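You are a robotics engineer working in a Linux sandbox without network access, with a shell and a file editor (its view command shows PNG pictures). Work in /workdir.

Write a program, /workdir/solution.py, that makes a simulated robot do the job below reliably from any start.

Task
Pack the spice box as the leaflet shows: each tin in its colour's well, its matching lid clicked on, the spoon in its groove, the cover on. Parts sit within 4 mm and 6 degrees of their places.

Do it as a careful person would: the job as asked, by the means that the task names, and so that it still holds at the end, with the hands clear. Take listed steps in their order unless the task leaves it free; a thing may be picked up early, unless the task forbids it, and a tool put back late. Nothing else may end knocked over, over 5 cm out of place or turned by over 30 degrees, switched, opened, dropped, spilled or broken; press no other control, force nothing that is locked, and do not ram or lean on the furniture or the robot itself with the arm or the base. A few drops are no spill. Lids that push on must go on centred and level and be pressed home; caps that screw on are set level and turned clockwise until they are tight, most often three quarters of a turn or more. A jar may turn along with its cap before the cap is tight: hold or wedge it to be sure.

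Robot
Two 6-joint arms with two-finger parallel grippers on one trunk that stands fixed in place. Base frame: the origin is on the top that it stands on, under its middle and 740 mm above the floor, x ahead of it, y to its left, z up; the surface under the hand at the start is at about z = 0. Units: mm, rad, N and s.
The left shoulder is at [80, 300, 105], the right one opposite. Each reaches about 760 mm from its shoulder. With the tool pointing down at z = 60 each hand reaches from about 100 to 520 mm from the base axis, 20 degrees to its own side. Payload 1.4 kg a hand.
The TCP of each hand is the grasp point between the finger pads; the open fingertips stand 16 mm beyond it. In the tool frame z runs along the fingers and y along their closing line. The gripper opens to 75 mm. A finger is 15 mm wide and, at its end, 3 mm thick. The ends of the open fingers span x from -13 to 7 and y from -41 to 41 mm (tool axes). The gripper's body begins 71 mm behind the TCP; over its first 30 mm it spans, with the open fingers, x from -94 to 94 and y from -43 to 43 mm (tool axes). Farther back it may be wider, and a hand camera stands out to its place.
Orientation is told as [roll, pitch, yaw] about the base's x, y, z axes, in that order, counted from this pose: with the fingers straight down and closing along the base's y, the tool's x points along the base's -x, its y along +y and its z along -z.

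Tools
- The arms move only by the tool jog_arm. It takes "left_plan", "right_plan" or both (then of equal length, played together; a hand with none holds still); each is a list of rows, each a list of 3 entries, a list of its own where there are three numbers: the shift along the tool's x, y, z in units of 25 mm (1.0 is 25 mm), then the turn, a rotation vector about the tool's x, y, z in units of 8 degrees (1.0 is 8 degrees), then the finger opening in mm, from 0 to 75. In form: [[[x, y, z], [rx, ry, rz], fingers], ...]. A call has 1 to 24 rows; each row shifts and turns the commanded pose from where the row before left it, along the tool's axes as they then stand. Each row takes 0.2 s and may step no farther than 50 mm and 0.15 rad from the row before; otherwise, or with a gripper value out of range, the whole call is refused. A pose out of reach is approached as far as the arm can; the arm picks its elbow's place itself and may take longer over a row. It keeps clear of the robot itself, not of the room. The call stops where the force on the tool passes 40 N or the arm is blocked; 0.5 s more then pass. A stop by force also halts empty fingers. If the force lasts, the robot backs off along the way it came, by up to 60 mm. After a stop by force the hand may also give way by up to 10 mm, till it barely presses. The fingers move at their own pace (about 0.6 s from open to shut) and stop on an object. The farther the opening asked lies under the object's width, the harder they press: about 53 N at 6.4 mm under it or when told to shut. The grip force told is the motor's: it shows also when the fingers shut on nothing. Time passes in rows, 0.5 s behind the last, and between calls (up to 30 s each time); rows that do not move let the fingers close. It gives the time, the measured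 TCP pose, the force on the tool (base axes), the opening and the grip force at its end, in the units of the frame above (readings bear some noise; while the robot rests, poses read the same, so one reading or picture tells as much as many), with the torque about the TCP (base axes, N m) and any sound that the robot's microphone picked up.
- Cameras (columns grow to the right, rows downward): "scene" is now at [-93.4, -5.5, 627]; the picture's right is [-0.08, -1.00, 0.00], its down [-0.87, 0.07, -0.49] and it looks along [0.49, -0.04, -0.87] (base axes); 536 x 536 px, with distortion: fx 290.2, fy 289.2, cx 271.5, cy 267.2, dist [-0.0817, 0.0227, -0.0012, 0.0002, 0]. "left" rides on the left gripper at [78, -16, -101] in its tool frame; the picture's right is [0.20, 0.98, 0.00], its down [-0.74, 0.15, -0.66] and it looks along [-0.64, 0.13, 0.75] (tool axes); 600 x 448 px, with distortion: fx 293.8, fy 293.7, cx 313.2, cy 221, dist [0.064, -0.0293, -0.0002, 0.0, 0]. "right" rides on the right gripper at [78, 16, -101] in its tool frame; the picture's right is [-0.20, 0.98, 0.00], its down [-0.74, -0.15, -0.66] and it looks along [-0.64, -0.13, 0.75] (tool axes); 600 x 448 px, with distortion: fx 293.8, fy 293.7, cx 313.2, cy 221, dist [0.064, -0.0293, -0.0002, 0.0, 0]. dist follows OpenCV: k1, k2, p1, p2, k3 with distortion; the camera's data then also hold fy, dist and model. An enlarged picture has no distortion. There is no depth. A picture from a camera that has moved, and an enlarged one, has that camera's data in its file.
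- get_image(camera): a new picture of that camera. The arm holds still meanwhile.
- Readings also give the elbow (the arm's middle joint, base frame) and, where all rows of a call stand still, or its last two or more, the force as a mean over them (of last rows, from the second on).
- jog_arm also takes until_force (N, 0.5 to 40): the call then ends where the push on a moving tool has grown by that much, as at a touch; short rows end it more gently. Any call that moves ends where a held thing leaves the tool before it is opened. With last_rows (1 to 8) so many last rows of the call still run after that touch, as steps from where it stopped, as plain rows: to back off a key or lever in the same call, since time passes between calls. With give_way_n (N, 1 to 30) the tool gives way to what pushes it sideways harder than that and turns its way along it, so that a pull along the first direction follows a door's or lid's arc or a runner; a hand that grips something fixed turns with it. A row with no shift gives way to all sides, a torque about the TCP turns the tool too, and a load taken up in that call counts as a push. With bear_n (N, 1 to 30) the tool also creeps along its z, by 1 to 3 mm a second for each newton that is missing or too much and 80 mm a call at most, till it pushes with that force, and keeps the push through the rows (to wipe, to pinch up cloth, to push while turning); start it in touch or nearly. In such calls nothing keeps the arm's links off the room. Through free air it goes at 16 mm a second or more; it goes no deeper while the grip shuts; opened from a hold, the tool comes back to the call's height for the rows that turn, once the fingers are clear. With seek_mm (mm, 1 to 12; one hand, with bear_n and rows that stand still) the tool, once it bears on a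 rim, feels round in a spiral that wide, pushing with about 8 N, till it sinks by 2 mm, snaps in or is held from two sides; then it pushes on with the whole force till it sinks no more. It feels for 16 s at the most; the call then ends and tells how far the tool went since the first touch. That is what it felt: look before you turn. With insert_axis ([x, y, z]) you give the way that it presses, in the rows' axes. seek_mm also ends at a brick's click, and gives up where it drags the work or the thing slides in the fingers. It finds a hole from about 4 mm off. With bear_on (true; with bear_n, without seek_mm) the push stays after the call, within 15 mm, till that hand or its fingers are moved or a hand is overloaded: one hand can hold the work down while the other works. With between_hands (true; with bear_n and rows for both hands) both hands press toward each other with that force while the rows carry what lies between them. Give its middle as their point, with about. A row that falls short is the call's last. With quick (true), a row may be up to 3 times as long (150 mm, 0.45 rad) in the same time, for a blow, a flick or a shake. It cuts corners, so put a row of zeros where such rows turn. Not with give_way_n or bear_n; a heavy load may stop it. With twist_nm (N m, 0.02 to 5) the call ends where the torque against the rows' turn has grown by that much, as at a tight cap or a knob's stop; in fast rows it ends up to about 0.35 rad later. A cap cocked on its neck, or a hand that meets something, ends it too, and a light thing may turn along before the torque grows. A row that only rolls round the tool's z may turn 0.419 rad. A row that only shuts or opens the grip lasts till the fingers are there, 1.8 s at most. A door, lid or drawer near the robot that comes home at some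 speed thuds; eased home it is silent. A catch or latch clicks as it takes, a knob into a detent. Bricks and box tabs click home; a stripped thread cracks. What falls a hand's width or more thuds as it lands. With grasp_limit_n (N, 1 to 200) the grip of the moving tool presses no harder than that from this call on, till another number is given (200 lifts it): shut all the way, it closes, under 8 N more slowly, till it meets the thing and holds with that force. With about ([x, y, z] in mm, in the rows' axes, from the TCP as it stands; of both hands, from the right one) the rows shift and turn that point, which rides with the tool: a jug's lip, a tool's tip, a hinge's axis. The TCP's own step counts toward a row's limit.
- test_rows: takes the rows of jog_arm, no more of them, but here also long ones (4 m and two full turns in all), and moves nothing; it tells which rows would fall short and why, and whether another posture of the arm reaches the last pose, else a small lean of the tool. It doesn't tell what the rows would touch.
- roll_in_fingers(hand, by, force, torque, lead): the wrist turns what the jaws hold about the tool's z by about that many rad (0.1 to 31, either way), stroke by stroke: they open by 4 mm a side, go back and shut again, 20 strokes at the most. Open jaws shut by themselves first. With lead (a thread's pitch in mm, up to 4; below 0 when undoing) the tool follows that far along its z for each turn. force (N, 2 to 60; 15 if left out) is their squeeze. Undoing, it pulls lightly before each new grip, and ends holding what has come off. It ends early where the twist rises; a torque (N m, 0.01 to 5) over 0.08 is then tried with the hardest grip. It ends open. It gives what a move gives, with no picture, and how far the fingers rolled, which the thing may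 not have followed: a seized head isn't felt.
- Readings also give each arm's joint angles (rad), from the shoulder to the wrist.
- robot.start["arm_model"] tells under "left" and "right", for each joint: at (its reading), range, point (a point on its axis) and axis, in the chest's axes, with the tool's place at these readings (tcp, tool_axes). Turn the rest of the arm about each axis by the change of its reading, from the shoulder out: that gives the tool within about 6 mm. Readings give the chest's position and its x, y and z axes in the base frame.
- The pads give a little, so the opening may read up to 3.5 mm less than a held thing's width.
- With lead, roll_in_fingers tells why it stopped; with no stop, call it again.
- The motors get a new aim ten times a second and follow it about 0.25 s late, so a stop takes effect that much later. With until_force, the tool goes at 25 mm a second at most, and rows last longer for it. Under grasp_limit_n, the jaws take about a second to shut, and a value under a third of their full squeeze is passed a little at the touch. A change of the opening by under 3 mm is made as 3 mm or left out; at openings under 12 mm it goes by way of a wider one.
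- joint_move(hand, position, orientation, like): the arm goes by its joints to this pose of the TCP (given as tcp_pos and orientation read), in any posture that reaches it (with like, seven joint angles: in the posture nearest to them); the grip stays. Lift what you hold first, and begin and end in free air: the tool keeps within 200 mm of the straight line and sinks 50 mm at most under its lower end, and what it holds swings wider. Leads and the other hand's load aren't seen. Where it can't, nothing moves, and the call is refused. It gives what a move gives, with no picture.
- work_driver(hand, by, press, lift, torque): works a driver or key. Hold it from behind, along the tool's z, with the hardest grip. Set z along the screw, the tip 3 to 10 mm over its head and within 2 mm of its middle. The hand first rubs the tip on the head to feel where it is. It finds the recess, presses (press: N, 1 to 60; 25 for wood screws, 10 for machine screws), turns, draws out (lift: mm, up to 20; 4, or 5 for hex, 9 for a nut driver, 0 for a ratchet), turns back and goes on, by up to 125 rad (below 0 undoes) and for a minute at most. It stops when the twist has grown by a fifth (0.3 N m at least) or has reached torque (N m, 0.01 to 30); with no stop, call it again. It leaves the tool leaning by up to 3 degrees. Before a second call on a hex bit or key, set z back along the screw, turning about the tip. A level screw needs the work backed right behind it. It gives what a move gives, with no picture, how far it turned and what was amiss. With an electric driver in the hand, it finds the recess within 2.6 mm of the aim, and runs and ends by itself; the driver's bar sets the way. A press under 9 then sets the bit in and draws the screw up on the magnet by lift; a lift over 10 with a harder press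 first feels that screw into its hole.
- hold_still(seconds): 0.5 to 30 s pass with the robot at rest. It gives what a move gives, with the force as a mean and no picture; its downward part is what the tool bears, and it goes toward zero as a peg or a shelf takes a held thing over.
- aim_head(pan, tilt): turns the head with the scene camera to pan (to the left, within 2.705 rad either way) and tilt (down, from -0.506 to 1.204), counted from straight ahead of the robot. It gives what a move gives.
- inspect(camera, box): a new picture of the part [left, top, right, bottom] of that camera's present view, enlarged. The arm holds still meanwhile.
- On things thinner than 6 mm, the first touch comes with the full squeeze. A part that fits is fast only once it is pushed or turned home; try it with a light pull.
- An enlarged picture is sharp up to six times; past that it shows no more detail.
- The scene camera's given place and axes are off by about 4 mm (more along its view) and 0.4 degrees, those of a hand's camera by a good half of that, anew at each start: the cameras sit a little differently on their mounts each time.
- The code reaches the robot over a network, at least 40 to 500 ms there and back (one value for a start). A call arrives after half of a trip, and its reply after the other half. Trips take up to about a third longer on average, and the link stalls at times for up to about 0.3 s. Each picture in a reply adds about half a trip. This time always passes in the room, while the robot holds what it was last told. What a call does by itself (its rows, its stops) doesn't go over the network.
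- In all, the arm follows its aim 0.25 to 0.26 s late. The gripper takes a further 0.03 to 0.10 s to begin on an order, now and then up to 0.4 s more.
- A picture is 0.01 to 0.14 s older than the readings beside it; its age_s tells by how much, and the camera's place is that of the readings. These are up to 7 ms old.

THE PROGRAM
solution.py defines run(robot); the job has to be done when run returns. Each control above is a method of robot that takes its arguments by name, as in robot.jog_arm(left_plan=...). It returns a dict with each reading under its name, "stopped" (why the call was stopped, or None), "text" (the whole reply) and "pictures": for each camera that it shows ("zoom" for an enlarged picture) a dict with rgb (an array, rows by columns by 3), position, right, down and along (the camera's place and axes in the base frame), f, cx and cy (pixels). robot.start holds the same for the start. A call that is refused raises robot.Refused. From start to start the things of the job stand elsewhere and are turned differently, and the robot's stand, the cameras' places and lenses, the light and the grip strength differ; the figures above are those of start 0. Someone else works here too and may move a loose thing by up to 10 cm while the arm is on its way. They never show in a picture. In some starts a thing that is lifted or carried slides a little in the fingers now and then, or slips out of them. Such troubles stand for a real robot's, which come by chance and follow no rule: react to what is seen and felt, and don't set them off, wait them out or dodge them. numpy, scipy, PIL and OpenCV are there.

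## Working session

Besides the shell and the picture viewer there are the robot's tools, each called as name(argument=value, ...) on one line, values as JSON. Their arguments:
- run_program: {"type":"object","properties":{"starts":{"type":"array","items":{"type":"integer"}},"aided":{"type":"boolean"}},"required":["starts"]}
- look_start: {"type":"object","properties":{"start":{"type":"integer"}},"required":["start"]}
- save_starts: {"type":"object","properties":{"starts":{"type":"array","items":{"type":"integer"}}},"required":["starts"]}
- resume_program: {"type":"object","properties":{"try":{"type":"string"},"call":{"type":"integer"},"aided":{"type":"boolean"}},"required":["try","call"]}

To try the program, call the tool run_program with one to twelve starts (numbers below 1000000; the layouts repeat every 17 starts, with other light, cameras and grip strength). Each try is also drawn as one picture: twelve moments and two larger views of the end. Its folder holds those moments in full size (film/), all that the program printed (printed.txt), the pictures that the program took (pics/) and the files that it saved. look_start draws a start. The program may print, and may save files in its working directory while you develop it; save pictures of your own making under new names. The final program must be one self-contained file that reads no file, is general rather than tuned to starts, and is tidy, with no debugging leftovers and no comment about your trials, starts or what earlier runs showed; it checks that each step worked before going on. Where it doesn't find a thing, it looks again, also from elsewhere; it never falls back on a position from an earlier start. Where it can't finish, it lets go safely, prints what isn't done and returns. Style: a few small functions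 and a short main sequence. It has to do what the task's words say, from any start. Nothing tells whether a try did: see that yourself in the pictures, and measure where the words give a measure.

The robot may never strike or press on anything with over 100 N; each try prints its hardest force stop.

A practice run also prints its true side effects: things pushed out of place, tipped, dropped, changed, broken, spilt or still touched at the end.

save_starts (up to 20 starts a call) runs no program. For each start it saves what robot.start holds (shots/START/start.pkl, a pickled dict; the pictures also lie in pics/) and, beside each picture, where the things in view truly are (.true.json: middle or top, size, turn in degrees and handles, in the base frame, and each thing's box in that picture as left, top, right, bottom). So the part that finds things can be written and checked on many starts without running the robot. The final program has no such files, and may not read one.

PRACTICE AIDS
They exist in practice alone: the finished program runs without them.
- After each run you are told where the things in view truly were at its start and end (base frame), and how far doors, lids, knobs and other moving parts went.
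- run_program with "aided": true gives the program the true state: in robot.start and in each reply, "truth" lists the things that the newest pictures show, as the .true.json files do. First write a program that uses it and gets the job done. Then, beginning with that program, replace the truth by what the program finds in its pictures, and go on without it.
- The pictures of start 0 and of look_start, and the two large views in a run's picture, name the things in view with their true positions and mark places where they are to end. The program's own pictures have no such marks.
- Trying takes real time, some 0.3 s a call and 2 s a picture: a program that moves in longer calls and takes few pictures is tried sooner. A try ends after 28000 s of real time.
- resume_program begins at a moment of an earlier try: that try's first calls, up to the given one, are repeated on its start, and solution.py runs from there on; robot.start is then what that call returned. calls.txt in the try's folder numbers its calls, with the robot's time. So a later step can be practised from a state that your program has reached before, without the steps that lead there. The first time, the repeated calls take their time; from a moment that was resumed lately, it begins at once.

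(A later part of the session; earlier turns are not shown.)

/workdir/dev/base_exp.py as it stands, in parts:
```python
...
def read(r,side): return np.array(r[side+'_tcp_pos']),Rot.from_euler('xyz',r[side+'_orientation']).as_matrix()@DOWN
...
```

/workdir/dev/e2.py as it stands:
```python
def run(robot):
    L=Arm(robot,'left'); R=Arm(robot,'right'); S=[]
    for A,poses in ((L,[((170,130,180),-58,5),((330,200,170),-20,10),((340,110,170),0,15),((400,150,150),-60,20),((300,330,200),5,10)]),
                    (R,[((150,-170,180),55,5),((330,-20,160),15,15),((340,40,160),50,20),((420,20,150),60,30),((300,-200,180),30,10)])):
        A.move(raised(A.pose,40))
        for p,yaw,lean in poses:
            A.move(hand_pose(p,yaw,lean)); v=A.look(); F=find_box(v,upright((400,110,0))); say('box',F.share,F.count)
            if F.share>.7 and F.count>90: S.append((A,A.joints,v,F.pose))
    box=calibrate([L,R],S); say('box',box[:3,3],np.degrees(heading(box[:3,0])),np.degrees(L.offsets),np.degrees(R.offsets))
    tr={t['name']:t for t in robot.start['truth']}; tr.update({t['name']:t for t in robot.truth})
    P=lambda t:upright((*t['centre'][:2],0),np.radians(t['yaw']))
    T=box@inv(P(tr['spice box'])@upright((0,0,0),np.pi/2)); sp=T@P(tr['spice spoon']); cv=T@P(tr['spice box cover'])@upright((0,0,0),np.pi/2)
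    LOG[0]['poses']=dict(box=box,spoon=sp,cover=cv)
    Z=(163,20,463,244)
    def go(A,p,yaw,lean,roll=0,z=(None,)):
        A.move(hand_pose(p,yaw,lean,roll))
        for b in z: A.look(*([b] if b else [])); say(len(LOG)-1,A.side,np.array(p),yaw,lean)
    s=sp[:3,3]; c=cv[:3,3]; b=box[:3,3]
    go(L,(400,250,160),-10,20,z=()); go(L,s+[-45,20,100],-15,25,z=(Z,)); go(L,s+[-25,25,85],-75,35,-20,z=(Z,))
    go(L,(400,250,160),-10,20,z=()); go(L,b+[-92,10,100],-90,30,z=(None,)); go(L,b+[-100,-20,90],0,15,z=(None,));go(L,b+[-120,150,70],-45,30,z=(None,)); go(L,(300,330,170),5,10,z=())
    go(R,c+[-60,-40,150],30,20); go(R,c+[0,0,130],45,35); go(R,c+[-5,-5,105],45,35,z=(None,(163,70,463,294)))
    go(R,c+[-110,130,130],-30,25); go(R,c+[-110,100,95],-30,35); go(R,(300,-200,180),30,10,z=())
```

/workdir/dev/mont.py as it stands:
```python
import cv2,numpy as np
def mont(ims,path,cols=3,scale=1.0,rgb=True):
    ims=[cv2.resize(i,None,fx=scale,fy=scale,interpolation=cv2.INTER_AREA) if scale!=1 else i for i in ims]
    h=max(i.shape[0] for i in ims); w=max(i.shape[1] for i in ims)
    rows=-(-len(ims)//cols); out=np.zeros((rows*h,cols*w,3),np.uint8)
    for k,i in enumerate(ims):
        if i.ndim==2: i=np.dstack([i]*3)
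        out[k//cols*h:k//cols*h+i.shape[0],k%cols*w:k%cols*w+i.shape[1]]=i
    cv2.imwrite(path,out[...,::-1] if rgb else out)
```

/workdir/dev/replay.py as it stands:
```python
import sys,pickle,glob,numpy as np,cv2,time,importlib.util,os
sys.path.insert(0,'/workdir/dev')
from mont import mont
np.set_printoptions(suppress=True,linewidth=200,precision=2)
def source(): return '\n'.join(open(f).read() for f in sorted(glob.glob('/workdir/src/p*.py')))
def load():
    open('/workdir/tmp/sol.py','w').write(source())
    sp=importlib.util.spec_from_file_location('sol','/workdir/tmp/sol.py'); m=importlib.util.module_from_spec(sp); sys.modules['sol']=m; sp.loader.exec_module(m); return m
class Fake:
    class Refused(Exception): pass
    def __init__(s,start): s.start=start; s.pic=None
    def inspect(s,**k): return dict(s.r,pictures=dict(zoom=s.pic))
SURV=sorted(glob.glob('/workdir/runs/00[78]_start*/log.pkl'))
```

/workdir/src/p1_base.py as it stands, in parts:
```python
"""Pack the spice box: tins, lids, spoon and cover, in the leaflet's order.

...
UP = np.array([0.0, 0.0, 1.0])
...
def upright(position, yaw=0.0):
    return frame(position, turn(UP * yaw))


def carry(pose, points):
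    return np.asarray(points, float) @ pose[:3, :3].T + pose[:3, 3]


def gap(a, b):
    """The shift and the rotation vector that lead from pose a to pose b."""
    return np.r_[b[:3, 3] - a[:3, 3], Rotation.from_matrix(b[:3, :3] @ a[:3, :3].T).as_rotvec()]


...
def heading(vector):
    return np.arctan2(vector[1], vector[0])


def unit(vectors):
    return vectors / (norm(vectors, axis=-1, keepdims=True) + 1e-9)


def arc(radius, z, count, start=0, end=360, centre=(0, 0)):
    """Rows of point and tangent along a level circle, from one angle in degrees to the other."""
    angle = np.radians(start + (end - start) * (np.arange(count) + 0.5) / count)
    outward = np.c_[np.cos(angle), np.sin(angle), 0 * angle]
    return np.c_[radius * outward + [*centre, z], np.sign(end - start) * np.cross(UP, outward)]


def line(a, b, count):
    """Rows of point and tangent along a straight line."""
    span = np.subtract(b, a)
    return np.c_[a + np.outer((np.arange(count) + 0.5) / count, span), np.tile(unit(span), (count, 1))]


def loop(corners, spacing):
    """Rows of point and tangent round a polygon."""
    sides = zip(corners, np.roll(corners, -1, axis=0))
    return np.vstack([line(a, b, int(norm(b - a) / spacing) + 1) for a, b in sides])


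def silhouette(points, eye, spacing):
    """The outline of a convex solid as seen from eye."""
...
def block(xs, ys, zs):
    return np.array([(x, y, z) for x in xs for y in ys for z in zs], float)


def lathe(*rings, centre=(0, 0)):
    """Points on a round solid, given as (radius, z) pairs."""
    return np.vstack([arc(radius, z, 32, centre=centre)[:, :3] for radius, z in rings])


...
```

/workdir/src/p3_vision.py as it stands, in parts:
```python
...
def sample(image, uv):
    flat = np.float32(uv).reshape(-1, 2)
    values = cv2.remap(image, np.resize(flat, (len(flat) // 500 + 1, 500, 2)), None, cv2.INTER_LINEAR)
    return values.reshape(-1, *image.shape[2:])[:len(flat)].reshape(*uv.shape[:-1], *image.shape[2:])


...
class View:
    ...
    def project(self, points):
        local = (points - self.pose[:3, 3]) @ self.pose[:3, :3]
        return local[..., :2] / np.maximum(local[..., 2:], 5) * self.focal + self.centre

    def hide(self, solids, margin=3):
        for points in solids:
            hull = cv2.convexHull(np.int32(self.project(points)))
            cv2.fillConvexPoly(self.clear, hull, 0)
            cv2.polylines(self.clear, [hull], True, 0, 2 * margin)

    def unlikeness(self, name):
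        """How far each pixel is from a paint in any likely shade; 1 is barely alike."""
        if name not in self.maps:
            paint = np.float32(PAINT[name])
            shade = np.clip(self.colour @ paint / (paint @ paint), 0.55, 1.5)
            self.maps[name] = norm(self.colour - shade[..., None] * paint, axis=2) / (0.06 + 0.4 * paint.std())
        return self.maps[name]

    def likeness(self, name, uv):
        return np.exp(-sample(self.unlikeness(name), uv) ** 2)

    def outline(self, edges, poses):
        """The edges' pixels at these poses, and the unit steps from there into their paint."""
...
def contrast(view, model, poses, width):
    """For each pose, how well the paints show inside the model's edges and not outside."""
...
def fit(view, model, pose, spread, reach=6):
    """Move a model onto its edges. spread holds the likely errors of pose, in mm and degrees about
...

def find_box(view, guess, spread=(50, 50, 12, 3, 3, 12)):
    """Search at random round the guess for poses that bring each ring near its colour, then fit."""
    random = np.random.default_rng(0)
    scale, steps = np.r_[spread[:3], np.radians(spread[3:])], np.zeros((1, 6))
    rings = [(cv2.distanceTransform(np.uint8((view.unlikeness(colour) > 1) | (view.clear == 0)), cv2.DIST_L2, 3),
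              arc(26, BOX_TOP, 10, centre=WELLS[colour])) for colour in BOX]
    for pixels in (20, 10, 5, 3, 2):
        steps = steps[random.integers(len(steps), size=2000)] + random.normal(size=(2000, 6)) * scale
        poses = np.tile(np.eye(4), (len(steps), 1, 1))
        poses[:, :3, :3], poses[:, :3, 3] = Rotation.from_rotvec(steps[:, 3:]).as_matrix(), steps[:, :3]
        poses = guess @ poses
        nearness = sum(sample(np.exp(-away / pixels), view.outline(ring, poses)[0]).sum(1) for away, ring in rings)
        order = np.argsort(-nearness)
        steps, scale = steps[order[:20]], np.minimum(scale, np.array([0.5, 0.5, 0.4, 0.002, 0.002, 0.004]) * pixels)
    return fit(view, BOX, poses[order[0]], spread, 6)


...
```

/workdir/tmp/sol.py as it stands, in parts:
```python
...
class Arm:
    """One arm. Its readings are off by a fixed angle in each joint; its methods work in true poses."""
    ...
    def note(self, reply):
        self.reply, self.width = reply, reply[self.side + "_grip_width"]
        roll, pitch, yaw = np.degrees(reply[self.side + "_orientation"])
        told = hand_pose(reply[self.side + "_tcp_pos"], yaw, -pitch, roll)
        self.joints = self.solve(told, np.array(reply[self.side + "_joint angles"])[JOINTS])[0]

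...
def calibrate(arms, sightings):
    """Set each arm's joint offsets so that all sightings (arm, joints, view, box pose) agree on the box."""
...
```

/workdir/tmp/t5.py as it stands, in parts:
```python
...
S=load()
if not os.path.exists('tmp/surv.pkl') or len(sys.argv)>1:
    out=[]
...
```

View /workdir/start0/pics/000_scene.png

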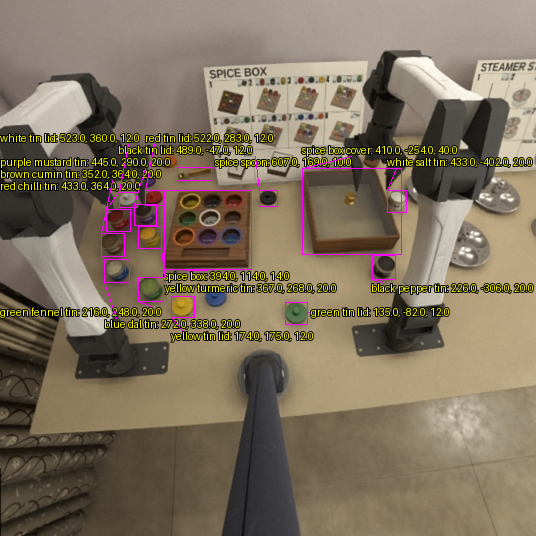

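```bash
cd /workdir && df -h . | tail -1; du -sh runs/009_start3 runs/009_start3/*; ls runs/009_start3/pics | head -12; ls runs/009_start3/pics | wc -l; head -12 runs/009_start3/calls.txt | cut -c1-200; cat runs/009_start3/out.txt | cut -c1-220 | sed -n 1,70p; python - <<'E'
import pickle
s=pickle.load(open('shots/0/start.pkl','rb'))
print(s['arm_model']['left']['range']); print({k:v for k,v in s['pictures']['left'].items() if k!='rgb'})
E
```

```text
/dev/vda        252G  2.4G   79G   3% /
44M	runs/009_start3
000_left.json
000_left.png
000_right.json
000_right.png
000_scene.json
000_scene.png
002_zoom.json
002_zoom.png
004_zoom.json
004_zoom.png
007_zoom.json
007_zoom.png
126
1 2.8 s jog_arm
2 2.9 s inspect
3 5.0 s jog_arm
4 5.2 s inspect
5 6.8 s jog_arm
6 6.9 s inspect
7 9.9 s jog_arm
8 10.0 s inspect
9 13.2 s jog_arm
10 13.3 s inspect
11 14.8 s jog_arm
12 14.9 s inspect
   5.0 box 0.98 247
   6.8 box 1.00 278
   9.9 box 0.96 241
  13.2 box 0.96 218
  13.2 box [384.6  104.11   0.1 ] [-0.23 -0.27  0.7   1.84 -1.38 -0.56]
  19.2 [435.9  379.76  -3.62] [337.71 268.96  -1.58] [505.89 267.75  -5.59] [173.44 202.16  -4.22]
  22.8 hover [433.83 383.12  -1.11] 0.77 80 0.50716174
  22.8 hover zoom [432.86 382.97  -0.57] 0.70 73
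  24.4 down [432.74 382.92  -0.53] 0.70 73 err [-0.18 -0.55  1.69]
  26.2 shut 42.50 55.70 [-0.55 -1.45 -0.34]
  26.2 held [434.46 381.78  -1.04] [-0.48 -0.21] 0.76 61
  27.6 lifted [ 7.26 -0.2  42.12] [ 7.72 -0.18 41.7 ] [-0.02 -0.07] 0.78 63 err [-1.85 -1.05 -2.41]
  31.0 align [ 7.33 -0.17 42.  ] [-0.58  0.13] 0.80 64 box 0.92 36 [ 0.95 -0.6   0.9 ] off [-2.82  1.01 42.44]
  32.0 align [ 7.13 -0.24 42.29] [ 0.45 -0.19] 0.74 60 box 0.92 36 [ 1.45 -0.01  0.3 ] off [-3.69  0.32 31.33]
  33.1 align [ 7.78 -0.52 41.68] [ 1.   -0.66] 0.73 59 box 0.87 34 [2.09 0.75 0.76] off [-4.23  1.17 28.45]
  34.5 ins 24 [-0.48  1.63 21.48] [0.8, -1.2, 0.3]
  35.9 ins 15 [-0.89  1.71 10.36] [1.0, -0.7, -0.2]
  37.2 ins 6 [-0.59  1.51  8.76] [0.6, -0.6, 6.1]
  38.2 ins 3 [-0.82  1.69  8.36] [-0.6, -0.2, 6.2]
  40.8 seated [-1.41  2.36 10.02] [0.27 0.87] 1.00
  44.1 hover [338.58 270.76  -1.62] 0.79 82 0.5927585
  44.1 hover zoom [337.56 270.83  -1.13] 0.64 67
  45.8 down [337.13 270.89  -1.13] 0.69 72 err [-1.09 -0.37  0.39]
  47.5 shut 42.70 54.80 [-1.   -0.8   0.04]
  47.5 held [339.06 269.82  -1.39] [-0.52  0.41] 0.79 64
  48.8 lifted [ 7.05 -0.41 42.37] [ 6.62  0.07 42.83] [-0.42  0.09] 0.65 53 err [-1.97  0.37 -1.79]
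  51.0 align [ 8.36 -0.55 40.9 ] [ 0.98 -0.19] 0.56 45 box 0.89 56 [-0.11  0.5   0.65] off [-3.1   2.2  37.85]
  52.0 align [ 8.42 -0.54 40.82] [ 0.47 -0.47] 0.57 46 box 0.88 56 [0.04 0.84 0.86] off [-1.77  3.01 30.68]
  53.1 align [ 8.55 -0.59 40.7 ] [ 0.53 -0.56] 0.61 49 box 0.92 58 [0.14 1.07 0.82] off [-1.99  3.31 29.7 ]
  54.5 ins 24 [-0.34  2.65 22.86] [0.3, -0.4, 0.4]
  55.8 ins 15 [-0.66  2.53 14.82] [-0.4, 0.3, -0.9]
  57.2 ins 6 [-0.36  1.72  8.1 ] [0.8, 0.0, 2.5]
  58.2 ins 3 [0.04 1.81 7.84] [0.2, 0.5, 5.3]
  60.7 seated [0.18 1.7  9.43] [0.18 0.68] 1.00
  63.3 hover [505.2  271.22  -3.79] 0.96 67 0.8469176
  63.3 hover zoom [505.24 271.2   -3.23] 0.90 63
  64.9 down [504.64 271.03  -1.9 ] 0.53 31 err [-0.55  0.02  1.37]
  66.2 shut 13.90 55.80 [-0.29 -0.42  1.37]
  66.2 held [505.41 270.75  -2.42] [-0.34  0.16] 0.58 34
  67.7 lifted [ 5.75 -0.34 29.48] [ 5.94 -0.24 29.33] [0.56 0.32] 0.76 45 err [-1.34  0.65 -3.18]
  70.3 align [ 6.12 -0.29 29.06] [-0.16 -0.07] 0.63 37 tin 1.00 26 [-1.28 -2.47 -0.35] off [ 1.67  3.5  22.28]
  71.9 ins 6 [-0.41  0.79  7.54] [-0.16  0.72  7.34] [-0.08  0.11] [0.7, -1.1, -1.0]
  72.9 ins 3 [-0.64  1.03  3.66] [-0.35  1.02  3.45] [ 0.11 -0.11] [1.6, -0.2, 0.1]
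  73.9 ins 0 [-0.53  1.02  1.1 ] [-0.26  1.02  0.84] [ 0.23 -0.36] [1.7, 0.7, -0.5]
  74.9 ins -3 [-0.12  0.78 -1.55] [ 0.82  0.59 -2.18] [-0.29  0.71] [0.4, -0.7, 0.9]
  75.8 ins -6 [ 1.68 -0.51 -3.59] [ 2.75 -0.79 -4.34] [-1.24  1.16] [1.7, -1.1, 0.7]
  78.6    > 90 jog_arm {'bear_n': 28, 'insert_axis': [np.float64(0.3473404304948942), np.float64(-0.006600583500381985), np.float64(0.9377158725547288)]} {'heard': 'snap'}
  78.6 t: 78.6 | left_tcp_pos: [470.8, 42.6, 71.0] | left_orientation: [0.024, -0.452, -0.548] | left_wrist_force: [-2.7, 1.5, 17.4] | left_mean force: [-1.01, 0.87, 11.49] | left_moment: [0.14, 0.48, -0.02] | left_grip_
  78.6 pressed [  4.12  -2.18 -12.37] [  4.49  -2.06 -12.98] [-3.03  1.85]
  80.6    > 92 jog_arm {} {'left hand out of reach, approached as far as the arm can': "row 1 (row 1: the arm can't take that pose from this posture; short by 0.0 mm and 0.052 rad)"}
  82.6 left [  4.52  -0.63 -10.82] [-2.9   0.82] 0.67
  86.0    > 96 jog_arm {} {'left hand out of reach, approached as far as the arm can': "row 13 (row 13: the arm would meet the robot's body; short by 9.0 mm and 0.0 rad)"}
  86.0 hover [174.17 202.36  -3.68] 0.97 68 0.8824976
  86.0 hover zoom [174.63 202.47  -3.14] 0.90 52
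  87.2    > 99 jog_arm {} {'left hand out of reach, approached as far as the arm can': "row 1 (row 1: the arm would meet the robot's body; short by 16.0 mm and 0.017 rad)"}
  87.2 down [173.7  202.94  -1.89] 1.00 31 err [-2.37  0.56 82.13]
  88.4 shut 0.00 43.90 [-1.95  0.33 82.11]
  88.4 held [173.46 203.08  -1.58] [0.92 0.18] 1.00 31
  89.8 lifted [ 33.     0.83 104.57] [ 33.     0.83 104.57] [0.84 0.28] 0.00 0 err [-1.67  0.09 81.93]
  92.5    > 105 jog_arm {} {'left hand out of reach, approached as far as the arm can': 'row 10 (row 10: joint 4 at its end (1 is at the shoulder); short by 28.0 mm and 0.035 rad)'}
  92.5 align [ 31.5    1.19 104.05] [-1.64  0.2 ] 0.22 7 tin 0.00 0 [0. 0. 0.] off [-51.68   6.02 100.8 ]
  94.2 ins 6 [-53.54   7.01  83.57] [-52.28   6.9   84.7 ] [-0.72 -0.19] [-0.6, 0.3, -1.0]
  95.2 ins 3 [-53.18   6.93  81.88] [-51.48   8.44  83.11] [-0.51 -0.69] [0.6, -0.3, 1.1]
  96.2 ins 0 [-53.6    7.16  77.06] [-53.79   6.81  76.94] [ 0.12 -0.17] [1.7, -1.0, 1.8]
  97.2 ins -3 [-53.78   7.19  74.44] [-54.78   8.23  73.41] [ 0.49 -0.59] [1.6, -1.6, 0.9]
  98.2 ins -6 [-53.42   7.14  71.54] [-53.39   8.03  71.89] [ 0.58 -0.87] [1.9, -1.5, 2.6]
 100.9 t: 100.9 | left_tcp_pos: [415.0, 173.6, 172.6] | left_orientation: [0.025, -0.391, -0.377] | left_wrist_force: [2.3, -0.1, 0.3] | left_mean force: [1.99, -0.63, 1.26] | left_moment: [0.01, 0.01, 0.0] | left_grip_w
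 100.9 pressed [-50.61   6.98  11.14] [-50.25   7.53  11.4 ] [ 0.04 -0.1 ]
 103.9 left [-50.25   7.53  11.4 ] [ 0.04 -0.1 ] 0.00
[[-2.58309, 3.01942], [-1.53589, 2.05949], [0.0, 0.0], [0.03491, 3.05433], [-1.53589, 1.53589], [0.03491, 3.10669], [-2.05949, 2.05949]]
{'position': array([319.3, 279.3, 217.2]), 'right': array([-0.2049,  0.9787, -0.0078]), 'down': array([0.7424, 0.1606, 0.6504]), 'along': array([ 0.6378,  0.1275, -0.7595]), 'f': 293.8, 'cx': 313.2, 'cy': 221.0, 'fy': 293.7, 'dist': array([ 0.064 , -0.0293, -0.0002,  0.    ,  0.    ]), 'model': 'radial', 'age_s': 0.071}
```

```bash
cd /workdir && cp -r src src_v1 && cat > src/p2_models.py <<'E'
# ---------------------------------------------------------------- the things

# Paints are multiples of the table's colour. For each set: faces that look up, walls, the spice.
SETS = {
    "red": ((1.0, 0.35, 0.38), (0.62, 0.22, 0.21), (0.92, 0.37, 0.36)),
    "black": ((0.34, 0.35, 0.4), (0.22, 0.21, 0.2), (0.37, 0.38, 0.43)),
    "yellow": ((1.2, 1.12, 0.5), (0.82, 0.73, 0.24), (1.16, 0.94, 0.34)),
    "brown": ((0.7, 0.54, 0.48), (0.48, 0.36, 0.3), (0.63, 0.54, 0.45)),
    "white": ((1.45, 1.57, 1.85), (0.75, 0.78, 0.87), (1.4, 1.55, 1.85)),
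    "green": ((0.37, 0.72, 0.47), (0.28, 0.52, 0.34), (0.74, 0.92, 0.62)),
    "blue": ((0.37, 0.59, 1.22), (0.22, 0.36, 0.72), (1.85, 1.95, 2.08)),
    "purple": ((0.58, 0.42, 1.05), (0.38, 0.27, 0.6), (0.42, 0.37, 0.44)),
    "orange": ((1.2, 0.68, 0.33), (0.66, 0.39, 0.19), (0.92, 0.55, 0.33)),
}
PAINT = {"table": (1, 1, 1), "wood": (0.81, 0.63, 0.56), "finger": (0.3, 0.33, 0.38),
         "brass": (1.0, 0.83, 0.45), "handle": (0.98, 0.83, 0.63), "frame": (0.62, 0.47, 0.39)}
PAINT.update({colour + part: paint for colour in SETS for part, paint in zip(("", " wall", " spice"), SETS[colour])})

# The leaflet fills the box row by row, from the back.
ROWS = (("red", "black", "yellow"), ("brown", "white", "green"), ("blue", "purple", "orange"))
WELLS = {colour: (77 - 60 * i, 60 * j - 60) for i, row in enumerate(ROWS) for j, colour in enumerate(row)}


def sides(radius, low, high, count):
    """The outline of an upright cylinder's wall, seen from -x."""
    x, y = -0.14 * radius, 0.99 * radius
    return np.r_[line((x, -y, low), (x, -y, high), count), line((x, y, high), (x, y, low), count)]


def moved(model, pose):
    return {paint: np.c_[carry(pose, edges[:, :3]), edges[:, 3:] @ pose[:3, :3].T] for paint, edges in model.items()}


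class Thing:
    """Anything on the table. Its model(eye) maps each paint to edges that have this paint on their left."""

    shape = ()  # upright blocks: half length, half width, corner radius, height
    turns = [0]  # the turns at which it looks different, in degrees
    spins = [0]  # the turns at which it may be set down
    yaws = range(0, 360, 10)  # the sides from which it can be taken
    twists = [(0, 0)]  # how far askew, in yaw and roll, the fingers may close on it
    leans = (20, 15, 25, 10, 30, 5)

    def __init__(self, name, mark=None, seat=None):
        self.name, self.mark, self.seat = name, mark, seat
        self.pose, self.packed = None, False

    def solids(self, pose):
        ring = arc(1, 0, 16)[:, :3]
        return [carry(pose, np.vstack([ring * radius + np.sign(ring) * [x - radius, y - radius, 0] + UP * z for z in (0, height)]))
                for x, y, radius, height in self.shape]

    def distance(self, points):
        """How far the nearest of these points is from it."""
        local, nearest = carry(inv(self.pose), points), np.inf
        for x, y, radius, height in self.shape:
            beyond = abs(local[:, :2]) - [x - radius, y - radius]
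            aside = norm(np.maximum(beyond, 0), axis=1) + np.minimum(beyond.max(1), 0) - radius
            nearest = min(nearest, np.maximum(aside, local[:, 2] - height).min())
        return nearest


class Post(Thing):
    """A part of the robot that stands on the table."""

    def __init__(self, position, radius, height):
        super().__init__("robot")
        self.pose, self.shape = upright(position * [1, 1, 0]), [(radius, radius, radius, height)]


class Tin(Thing):
    shape, spins = [(22, 22, 22, 40)], range(0, 360, 10)
    pinch, opening, width, depth = 30, 64, 42.5, 20

    def __init__(self, colour):
        super().__init__(colour + " tin", colour + " spice", upright((*WELLS[colour], 8)))
        self.colour = colour

    def model(self, eye):
        label = np.r_[arc(22.1, 6, 20, 105, 255), arc(22.1, 31, 20, 255, 105), sides(22.1, 8, 29, 8)]
        model = {self.mark: arc(20.9, 40, 48)} | ({} if self.packed else {self.colour + " wall": label})
        return moved(model, upright((0, 0, 0), heading(-eye)))


class Lid(Thing):
    shape, spins = [(25, 25, 25, 10), (9, 9, 9, 24)], range(0, 360, 10)
    pinch, opening, width, depth = 17, 40, 14, 7

    def __init__(self, colour):
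        super().__init__(colour + " lid", colour, upright((*WELLS[colour], 41)))
        self.colour = colour

    def model(self, eye):
        model = {self.colour + " wall": np.r_[arc(25, 0, 32, 100, 260), sides(25, 1, 8, 3)], self.mark: arc(24.7, 9.5, 32, -90, 90)}
        return moved(model, upright((0, 0, 0), heading(-eye)))


class Spoon(Thing):
    shape, turns, yaws, leans = [(51, 9, 9, 19)], range(0, 360, 6), [0], (35, 40, 45)
    twists = [(yaw, roll) for yaw in range(-30, 31, 10) for roll in range(-30, 31, 10)]
    pinch, opening, width, depth = 11, 34, 9, 8

    def __init__(self):
        super().__init__("spoon", "handle", upright((-92, 0, 20), -np.pi / 2))

    def model(self, eye):
        handle = np.r_[block((-15, 51), (-3.8, 3.8), (2, 17)), block((-13, 49), (-5.8, 5.8), (2, 17)), block((-13, 49), (-3.8, 3.8), (0, 19))]
        bowl = lathe((10.5, 12), (8.7, 4.8), (7, 2), centre=(-40.5, 0))
        return {"handle": silhouette(handle, eye, 3), "brass": silhouette(bowl, eye, 3)}


class Cover(Thing):
    shape, turns, leans = [(121, 104, 2, 55), (13, 13, 13, 80)], range(0, 180, 3), (20, 25, 15)
    pinch, opening, width, depth = 64, 50, 21.5, 13

    def __init__(self):
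        super().__init__("cover", "brass", upright((0, 0, 15)))

    def model(self, eye):
        rim = np.array([(-115, -98, 55), (-115, 98, 55), (115, 98, 55), (115, -98, 55)], float)
        return {"frame": silhouette(block((-121, 121), (-104, 104), (0, 55)), eye, 10), "wood": loop(rim, 10),
                "brass": silhouette(lathe((12.5, 74), (12.5, 77.3), (10.9, 80)), eye, 3)}


class Box(Thing):
    shape = [(121, 104, 2, 28)]

    def __init__(self):
        super().__init__("box")
        self.tops = {}  # the uppermost thing in each well

    def model(self, eye):
        """The coloured ring round each empty well, or what is in it. Brown does not show on the wood."""
        model = {colour: arc(27.8, 28, 36, centre=well) for colour, well in WELLS.items() if colour not in ["brown", *self.tops]}
        for thing in self.tops.values():
            model |= moved(thing.model(carry(inv(thing.seat), eye)), thing.seat)
        return model


FINGER = ((13, -9, 1.6), (-13, -28, 6.3), (-48, -49, 20.5), (-75, -94, 25))  # z, far edge's x, thickness


def finger_model(opening):
    edges = []
    for side in (-1, 1):
        outer = [(7.8, side * (opening / 2 + thickness), z) for z, _, thickness in FINGER[2::-1]]
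        inner = [(far, side * opening / 2, z) for z, far, _ in FINGER[:3]]
        edges += [line(*pair[::side], 10) for corners in (outer, inner) for pair in zip(corners, corners[1:])]
    return {"finger": np.vstack(edges)}


def finger_solids(opening):
    """Corner points of convex pieces that cover the fingers and the gripper's body."""
    solids = [[(x, y, z) for x in (-94, 12) for y in (-65, 65) for z in (-62, -85)]]
    for side in (-1, 1):
        slices = [[(x, side * (opening / 2 + y), z) for x in (8, far) for y in (0, thickness)] for z, far, thickness in FINGER]
        solids += [a + b for a, b in zip(slices, slices[1:])]
    return np.array(solids, float)
E
python - <<'E'
import re
s=open('src/p3_vision.py').read()
a=s.index('def find_box')
s=s[:a]+'''def refit(view, thing, pose, spread, reach=8):
    return fit(view, thing.model(carry(inv(pose), view.pose[:3, 3])), pose, spread, reach)


def showing(view, thing, pose):
    """How well the picture shows the thing at this pose, from 0 to 1."""
    return contrast(view, thing.model(carry(inv(pose), view.pose[:3, 3])), pose[None], 2.5)[0]


def find_box(view, box, guess, spread=(50, 50, 12, 3, 3, 12)):
    """Search at random round the guess for poses that bring each well near its colour, then fit."""
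    random = np.random.default_rng(0)
    scale, steps = np.r_[spread[:3], np.radians(spread[3:])], np.zeros((1, 6))
    rings = [(cv2.distanceTransform(np.uint8((view.unlikeness(paint) > 1) | (view.clear == 0)), cv2.DIST_L2, 3), edges[::4])
             for paint, edges in box.model(carry(inv(guess), view.pose[:3, 3])).items()]
    for pixels in (20, 10, 5, 3, 2):
        steps = steps[random.integers(len(steps), size=2000)] + random.normal(size=(2000, 6)) * scale
        poses = np.tile(np.eye(4), (len(steps), 1, 1))
        poses[:, :3, :3], poses[:, :3, 3] = Rotation.from_rotvec(steps[:, 3:]).as_matrix(), steps[:, :3]
        poses = guess @ poses
        nearness = sum(sample(np.exp(-away / pixels), view.outline(ring, poses)[0]).sum(1) for away, ring in rings)
        order = np.argsort(-nearness)
        steps, scale = steps[order[:20]], np.minimum(scale, np.array([0.5, 0.5, 0.4, 0.002, 0.002, 0.004]) * pixels)
    return refit(view, box, poses[order[0]], spread, 6)


def find(view, thing, spots):
    """The score and the pose of the thing's best fit among these spots on the table."""
    tops = view.project(spots + UP * thing.shape[-1][3])
    spots = spots[view.likeness(thing.mark, tops) * sample(view.clear, tops) > 0.2]
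    if len(spots) == 0:
        return 0, None
    facing = np.tile(np.eye(4), (len(spots), 1, 1))
    facing[:, :3, 3], facing[:, :3, 0] = spots, unit((spots - view.pose[:3, 3]) * [1, 1, 0])
    facing[:, :3, 1] = np.cross(UP, facing[:, :3, 0])
    trials = []
    for angle in np.radians(thing.turns):
        poses = facing @ upright((0, 0, 0), angle)
        model = thing.model(carry(inv(poses[len(poses) // 2]), view.pose[:3, 3]))
        scores = contrast(view, {paint: edges[::2] for paint, edges in model.items()}, poses, 4)
        trials.append((scores.max(), poses[scores.argmax()]))
    pose = refit(view, thing, max(trials, key=lambda trial: trial[0])[1], (10, 10, 3, 0.3, 0.3, 3), 6).pose
    return showing(view, thing, pose), pose
'''
open('src/p3_vision.py','w').write(s)
E
cat > dev/surveyed.py <<'E'
from replay import *
VERB=os.environ.get('VERB')
def surveyed(S,f,cache={}):
    d=pickle.load(open(f,'rb')); R=Fake(d['start']); arms=[]; sights=[]; Ls=[]; B=S.Box()
    def look(A,l): R.r=l['r'];R.pic=l['pic'];A.note(l['r']); return A.look()
    for side,near,ks in(('left',-1,(0,1,2)),('right',-4,(0,1))):
        A=S.Arm(R,side); arms.append(A); L=[l for l in d['log'] if l['side']==side]; Ls.append(L)
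        look(A,L[near])
        for k in range(len(L)):
            v=look(A,L[k]); F=S.find_box(v,B,S.upright((400,110,0)))
            if VERB: print(side[0],k,f'{F.share:.2f}',F.count,end='|')
            if F.share>.55 and F.count>70: sights.append((A,A.joints,v,F.pose))
    box=S.calibrate(arms,sights)
    truth={}
    for l in d['log']:
        for t in l['truth']: truth[t['name']]=t
    return arms,box,[look(A,l) for A,L in zip(arms,Ls) for l in L],truth
def draw(view,model,pose,im=None,col=(0,255,0)):
    if im is None:
        im=np.clip(view.colour*[150,132,110],0,255).astype(np.uint8); im[view.clear<.5]//=2
    for p,e in model.items():
        uv,n=view.outline(e,pose)
        for u in uv: cv2.circle(im,tuple(np.clip(u,-999,999).round().astype(int)),0,col,-1)
    return im
E
cat > tmp/t7.py <<'E'
import sys; sys.path.insert(0,'dev')
from surveyed import *
S=load()
D=pickle.load(open('tmp/surv.pkl','rb'))
G=np.array([(x,y,0) for x in range(70,720,4) for y in range(-450,450,4)],float)
for f,box,views,truth in D:
    tb=truth['spice box']; T=box@S.inv(S.upright((*tb['centre'][:2],0),np.radians(tb['yaw']+90)))
    b=S.carry(S.inv(box),G); G2=G[(abs(b[:,0])>135)|(abs(b[:,1])>120)]
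    for th,n,dy in((S.Cover(),'spice box cover',90),(S.Spoon(),'spice spoon',0)):
        P=T@S.upright((*truth[n]['centre'][:2],0),np.radians(truth[n]['yaw']+dy)); out=[];t0=time.time()
        for vi,v in enumerate(views):
            v.colour=v.colour.astype(np.float32); v.clear=v.clear.astype(np.float32); v.maps={}
            v.hide([S.carry(box,[(x,y,z) for x in(-115,115) for y in(-97,97) for z in(0,28)])],0)
            sc,p=S.find(v,th,G2[np.linalg.norm(G2-v.pose[:3,3],axis=1)<420]); v.maps={}
            if sc>.15:
                g=S.gap(P,p); e=np.linalg.norm(g[:2]); a=(np.degrees(g[5])+(90 if dy else 180))%(180 if dy else 360)-(90 if dy else 180)
                out.append(f'{vi}:{sc:.2f}'+(f'[{e:.0f},{a:.0f}]' if e<30 else 'X'))
        print(f[14:26],th.name,f'{time.time()-t0:.0f}s',*out)
    for v in views: v.colour=None
E
python tmp/t7.py
```

```text
007_start13/ cover 4s 7:0.26[2,0] 10:0.24[17,-90] 11:0.31[17,-0]
007_start13/ spoon 3s 1:0.16X 2:0.75[2,1] 3:0.81[2,1] 5:0.15X 7:0.23X 8:0.19X 9:0.20X 10:0.33X 11:0.26X 12:0.25X
007_start7/l cover 4s 7:0.29[2,0] 10:0.37[4,-0] 11:0.43[12,-0]
007_start7/l spoon 3s 0:0.16X 1:0.20X 2:0.69[2,1] 3:0.79[0,0] 6:0.20X 7:0.24X 8:0.22X 10:0.33X 11:0.34X 12:0.31X
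008_start0/l cover 5s 8:0.33[3,0] 10:0.21[20,-90] 12:0.20X
008_start0/l spoon 3s 0:0.17X 1:0.15X 2:0.66[5,2] 3:0.75[5,2] 5:0.15X 6:0.17X 8:0.24X 9:0.21X 10:0.27X 11:0.27X 12:0.36X 13:0.21X
008_start1/l cover 5s 8:0.37[3,-0] 10:0.33[3,-0] 11:0.17X 12:0.45[7,-0]
008_start1/l spoon 3s 0:0.31[23,-32] 1:0.24X 2:0.68[3,1] 3:0.65[2,0] 5:0.17X 6:0.17X 8:0.21X 9:0.21X 10:0.21X 11:0.28X 12:0.35X 13:0.24X
008_start11/ cover 5s 8:0.32[1,1] 10:0.21[18,-89] 11:0.17X 12:0.31[30,0]
008_start11/ spoon 3s 0:0.20X 1:0.17X 2:0.60[4,0] 3:0.68[2,2] 5:0.21X 6:0.22X 8:0.22X 9:0.58X 10:0.21X 11:0.25X 12:0.28X 13:0.24X
008_start12/ cover 5s 8:0.31[2,0] 10:0.49[2,1] 12:0.44[3,0]
008_start12/ spoon 3s 1:0.18X 2:0.70[3,1] 3:0.74[2,1] 4:0.16X 5:0.19X 6:0.21X 7:0.15X 8:0.22X 9:0.28X 10:0.26X 11:0.31X 12:0.23X 13:0.21X
008_start15/ cover 4s 8:0.32[2,-0] 10:0.51[2,0] 12:0.43[7,-0]
008_start15/ spoon 3s 0:0.19X 2:0.75[3,1] 3:0.77[0,1] 5:0.19X 6:0.20X 8:0.25X 9:0.24X 10:0.27X 11:0.28X 12:0.27X 13:0.28X
008_start3/l cover 5s 8:0.34[1,0] 10:0.21[19,-90] 12:0.48[7,0]
008_start3/l spoon 3s 0:0.81[2,-0] 1:0.78[2,-0] 2:0.71[2,-0] 3:0.72[1,0] 5:0.17X 6:0.17X 8:0.22X 9:0.64X 10:0.30X 11:0.33X 12:0.22X 13:0.25X
008_start4/l cover 5s 10:0.22[16,-90] 12:0.43[6,-0]
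008_start4/l spoon 3s 0:0.19X 2:0.72[2,1] 3:0.72[2,1] 4:0.16X 5:0.16X 6:0.20X 8:0.21X 9:0.18X 10:0.27X 11:0.26X 12:0.21X 13:0.23X
008_start5/l cover 5s 8:0.30[1,-1] 10:0.22[17,90] 12:0.47[7,-1]
008_start5/l spoon 3s 0:0.33[15,0] 1:0.36[13,-11] 2:0.69[6,1] 3:0.71[3,-0] 5:0.19X 6:0.18X 8:0.23X 9:0.23X 10:0.24X 11:0.26X 12:0.31X 13:0.25X
008_start8/l cover 5s 8:0.30[2,-0] 10:0.38[2,0] 11:0.17X 12:0.36[16,0]
008_start8/l spoon 3s 0:0.83[1,1] 1:0.81[1,1] 2:0.72[2,1] 3:0.75[2,1] 4:0.16X 5:0.19X 6:0.18X 7:0.16X 8:0.22X 9:0.59X 10:0.24X 11:0.24X 12:0.35X 13:0.19X
008_start9/l cover 5s 8:0.30[1,-0] 10:0.35[2,0] 11:0.18X 12:0.46[6,-0]
008_start9/l spoon 3s 0:0.15X 1:0.19X 2:0.68[4,0] 3:0.76[2,-0] 4:0.16X 5:0.24X 6:0.19X 8:0.23X 9:0.23X 10:0.22X 11:0.33X 12:0.20X 13:0.26X
```

```bash
cd /workdir && cat > tmp/t8.py <<'E'
import sys; sys.path.insert(0,'dev')
from surveyed import *
S=load()
D=pickle.load(open('tmp/surv.pkl','rb'))
ims=[]
for k,vs in ((2,(8,10,12)),(4,(8,10,12))):
    f,box,views,truth=D[k]
    tb=truth['spice box']; T=box@S.inv(S.upright((*tb['centre'][:2],0),np.radians(tb['yaw']+90)))
    P=T@S.upright((*truth['spice box cover']['centre'][:2],0),np.radians(truth['spice box cover']['yaw']+90))
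    for vi in vs:
        v=views[vi]; v.colour=v.colour.astype(np.float32); v.clear=v.clear.astype(np.float32); v.maps={}
        th=S.Cover(); F=S.refit(v,th,P,(10,10,3,.3,.3,3)); m=th.model(S.carry(S.inv(F.pose),v.pose[:3,3]))
        print(k,vi,F.share,{p:round(float(S.contrast(v,{p:e},F.pose[None],2.5)[0]),2) for p,e in m.items()},S.gap(P,F.pose)[:3])
        ims.append(draw(v,m,F.pose))
mont(ims,'tmp/a.png',3,1)
E
python tmp/t8.py
```

```text
2 8 0.76 {'frame': 0.33, 'wood': 0.37, 'brass': 0.31} [ 2.18 -0.21 -0.95]
2 10 0.8320610687022901 {'frame': 0.5, 'wood': 0.28, 'brass': 0.32} [-2.34  4.65  2.09]
2 12 0.8092485549132948 {'frame': 0.69, 'wood': 0.5, 'brass': 0.11} [-3.21 -0.77  3.04]
4 8 0.7706422018348624 {'frame': 0.35, 'wood': 0.32, 'brass': 0.26} [ 0.06 -0.66  0.6 ]
4 10 0.7672413793103449 {'frame': 0.39, 'wood': 0.15, 'brass': 0.41} [-0.94  0.42  2.49]
4 12 0.7365269461077845 {'frame': 0.57, 'wood': 0.44, 'brass': 0.26} [-4.33  0.22 -0.42]
```

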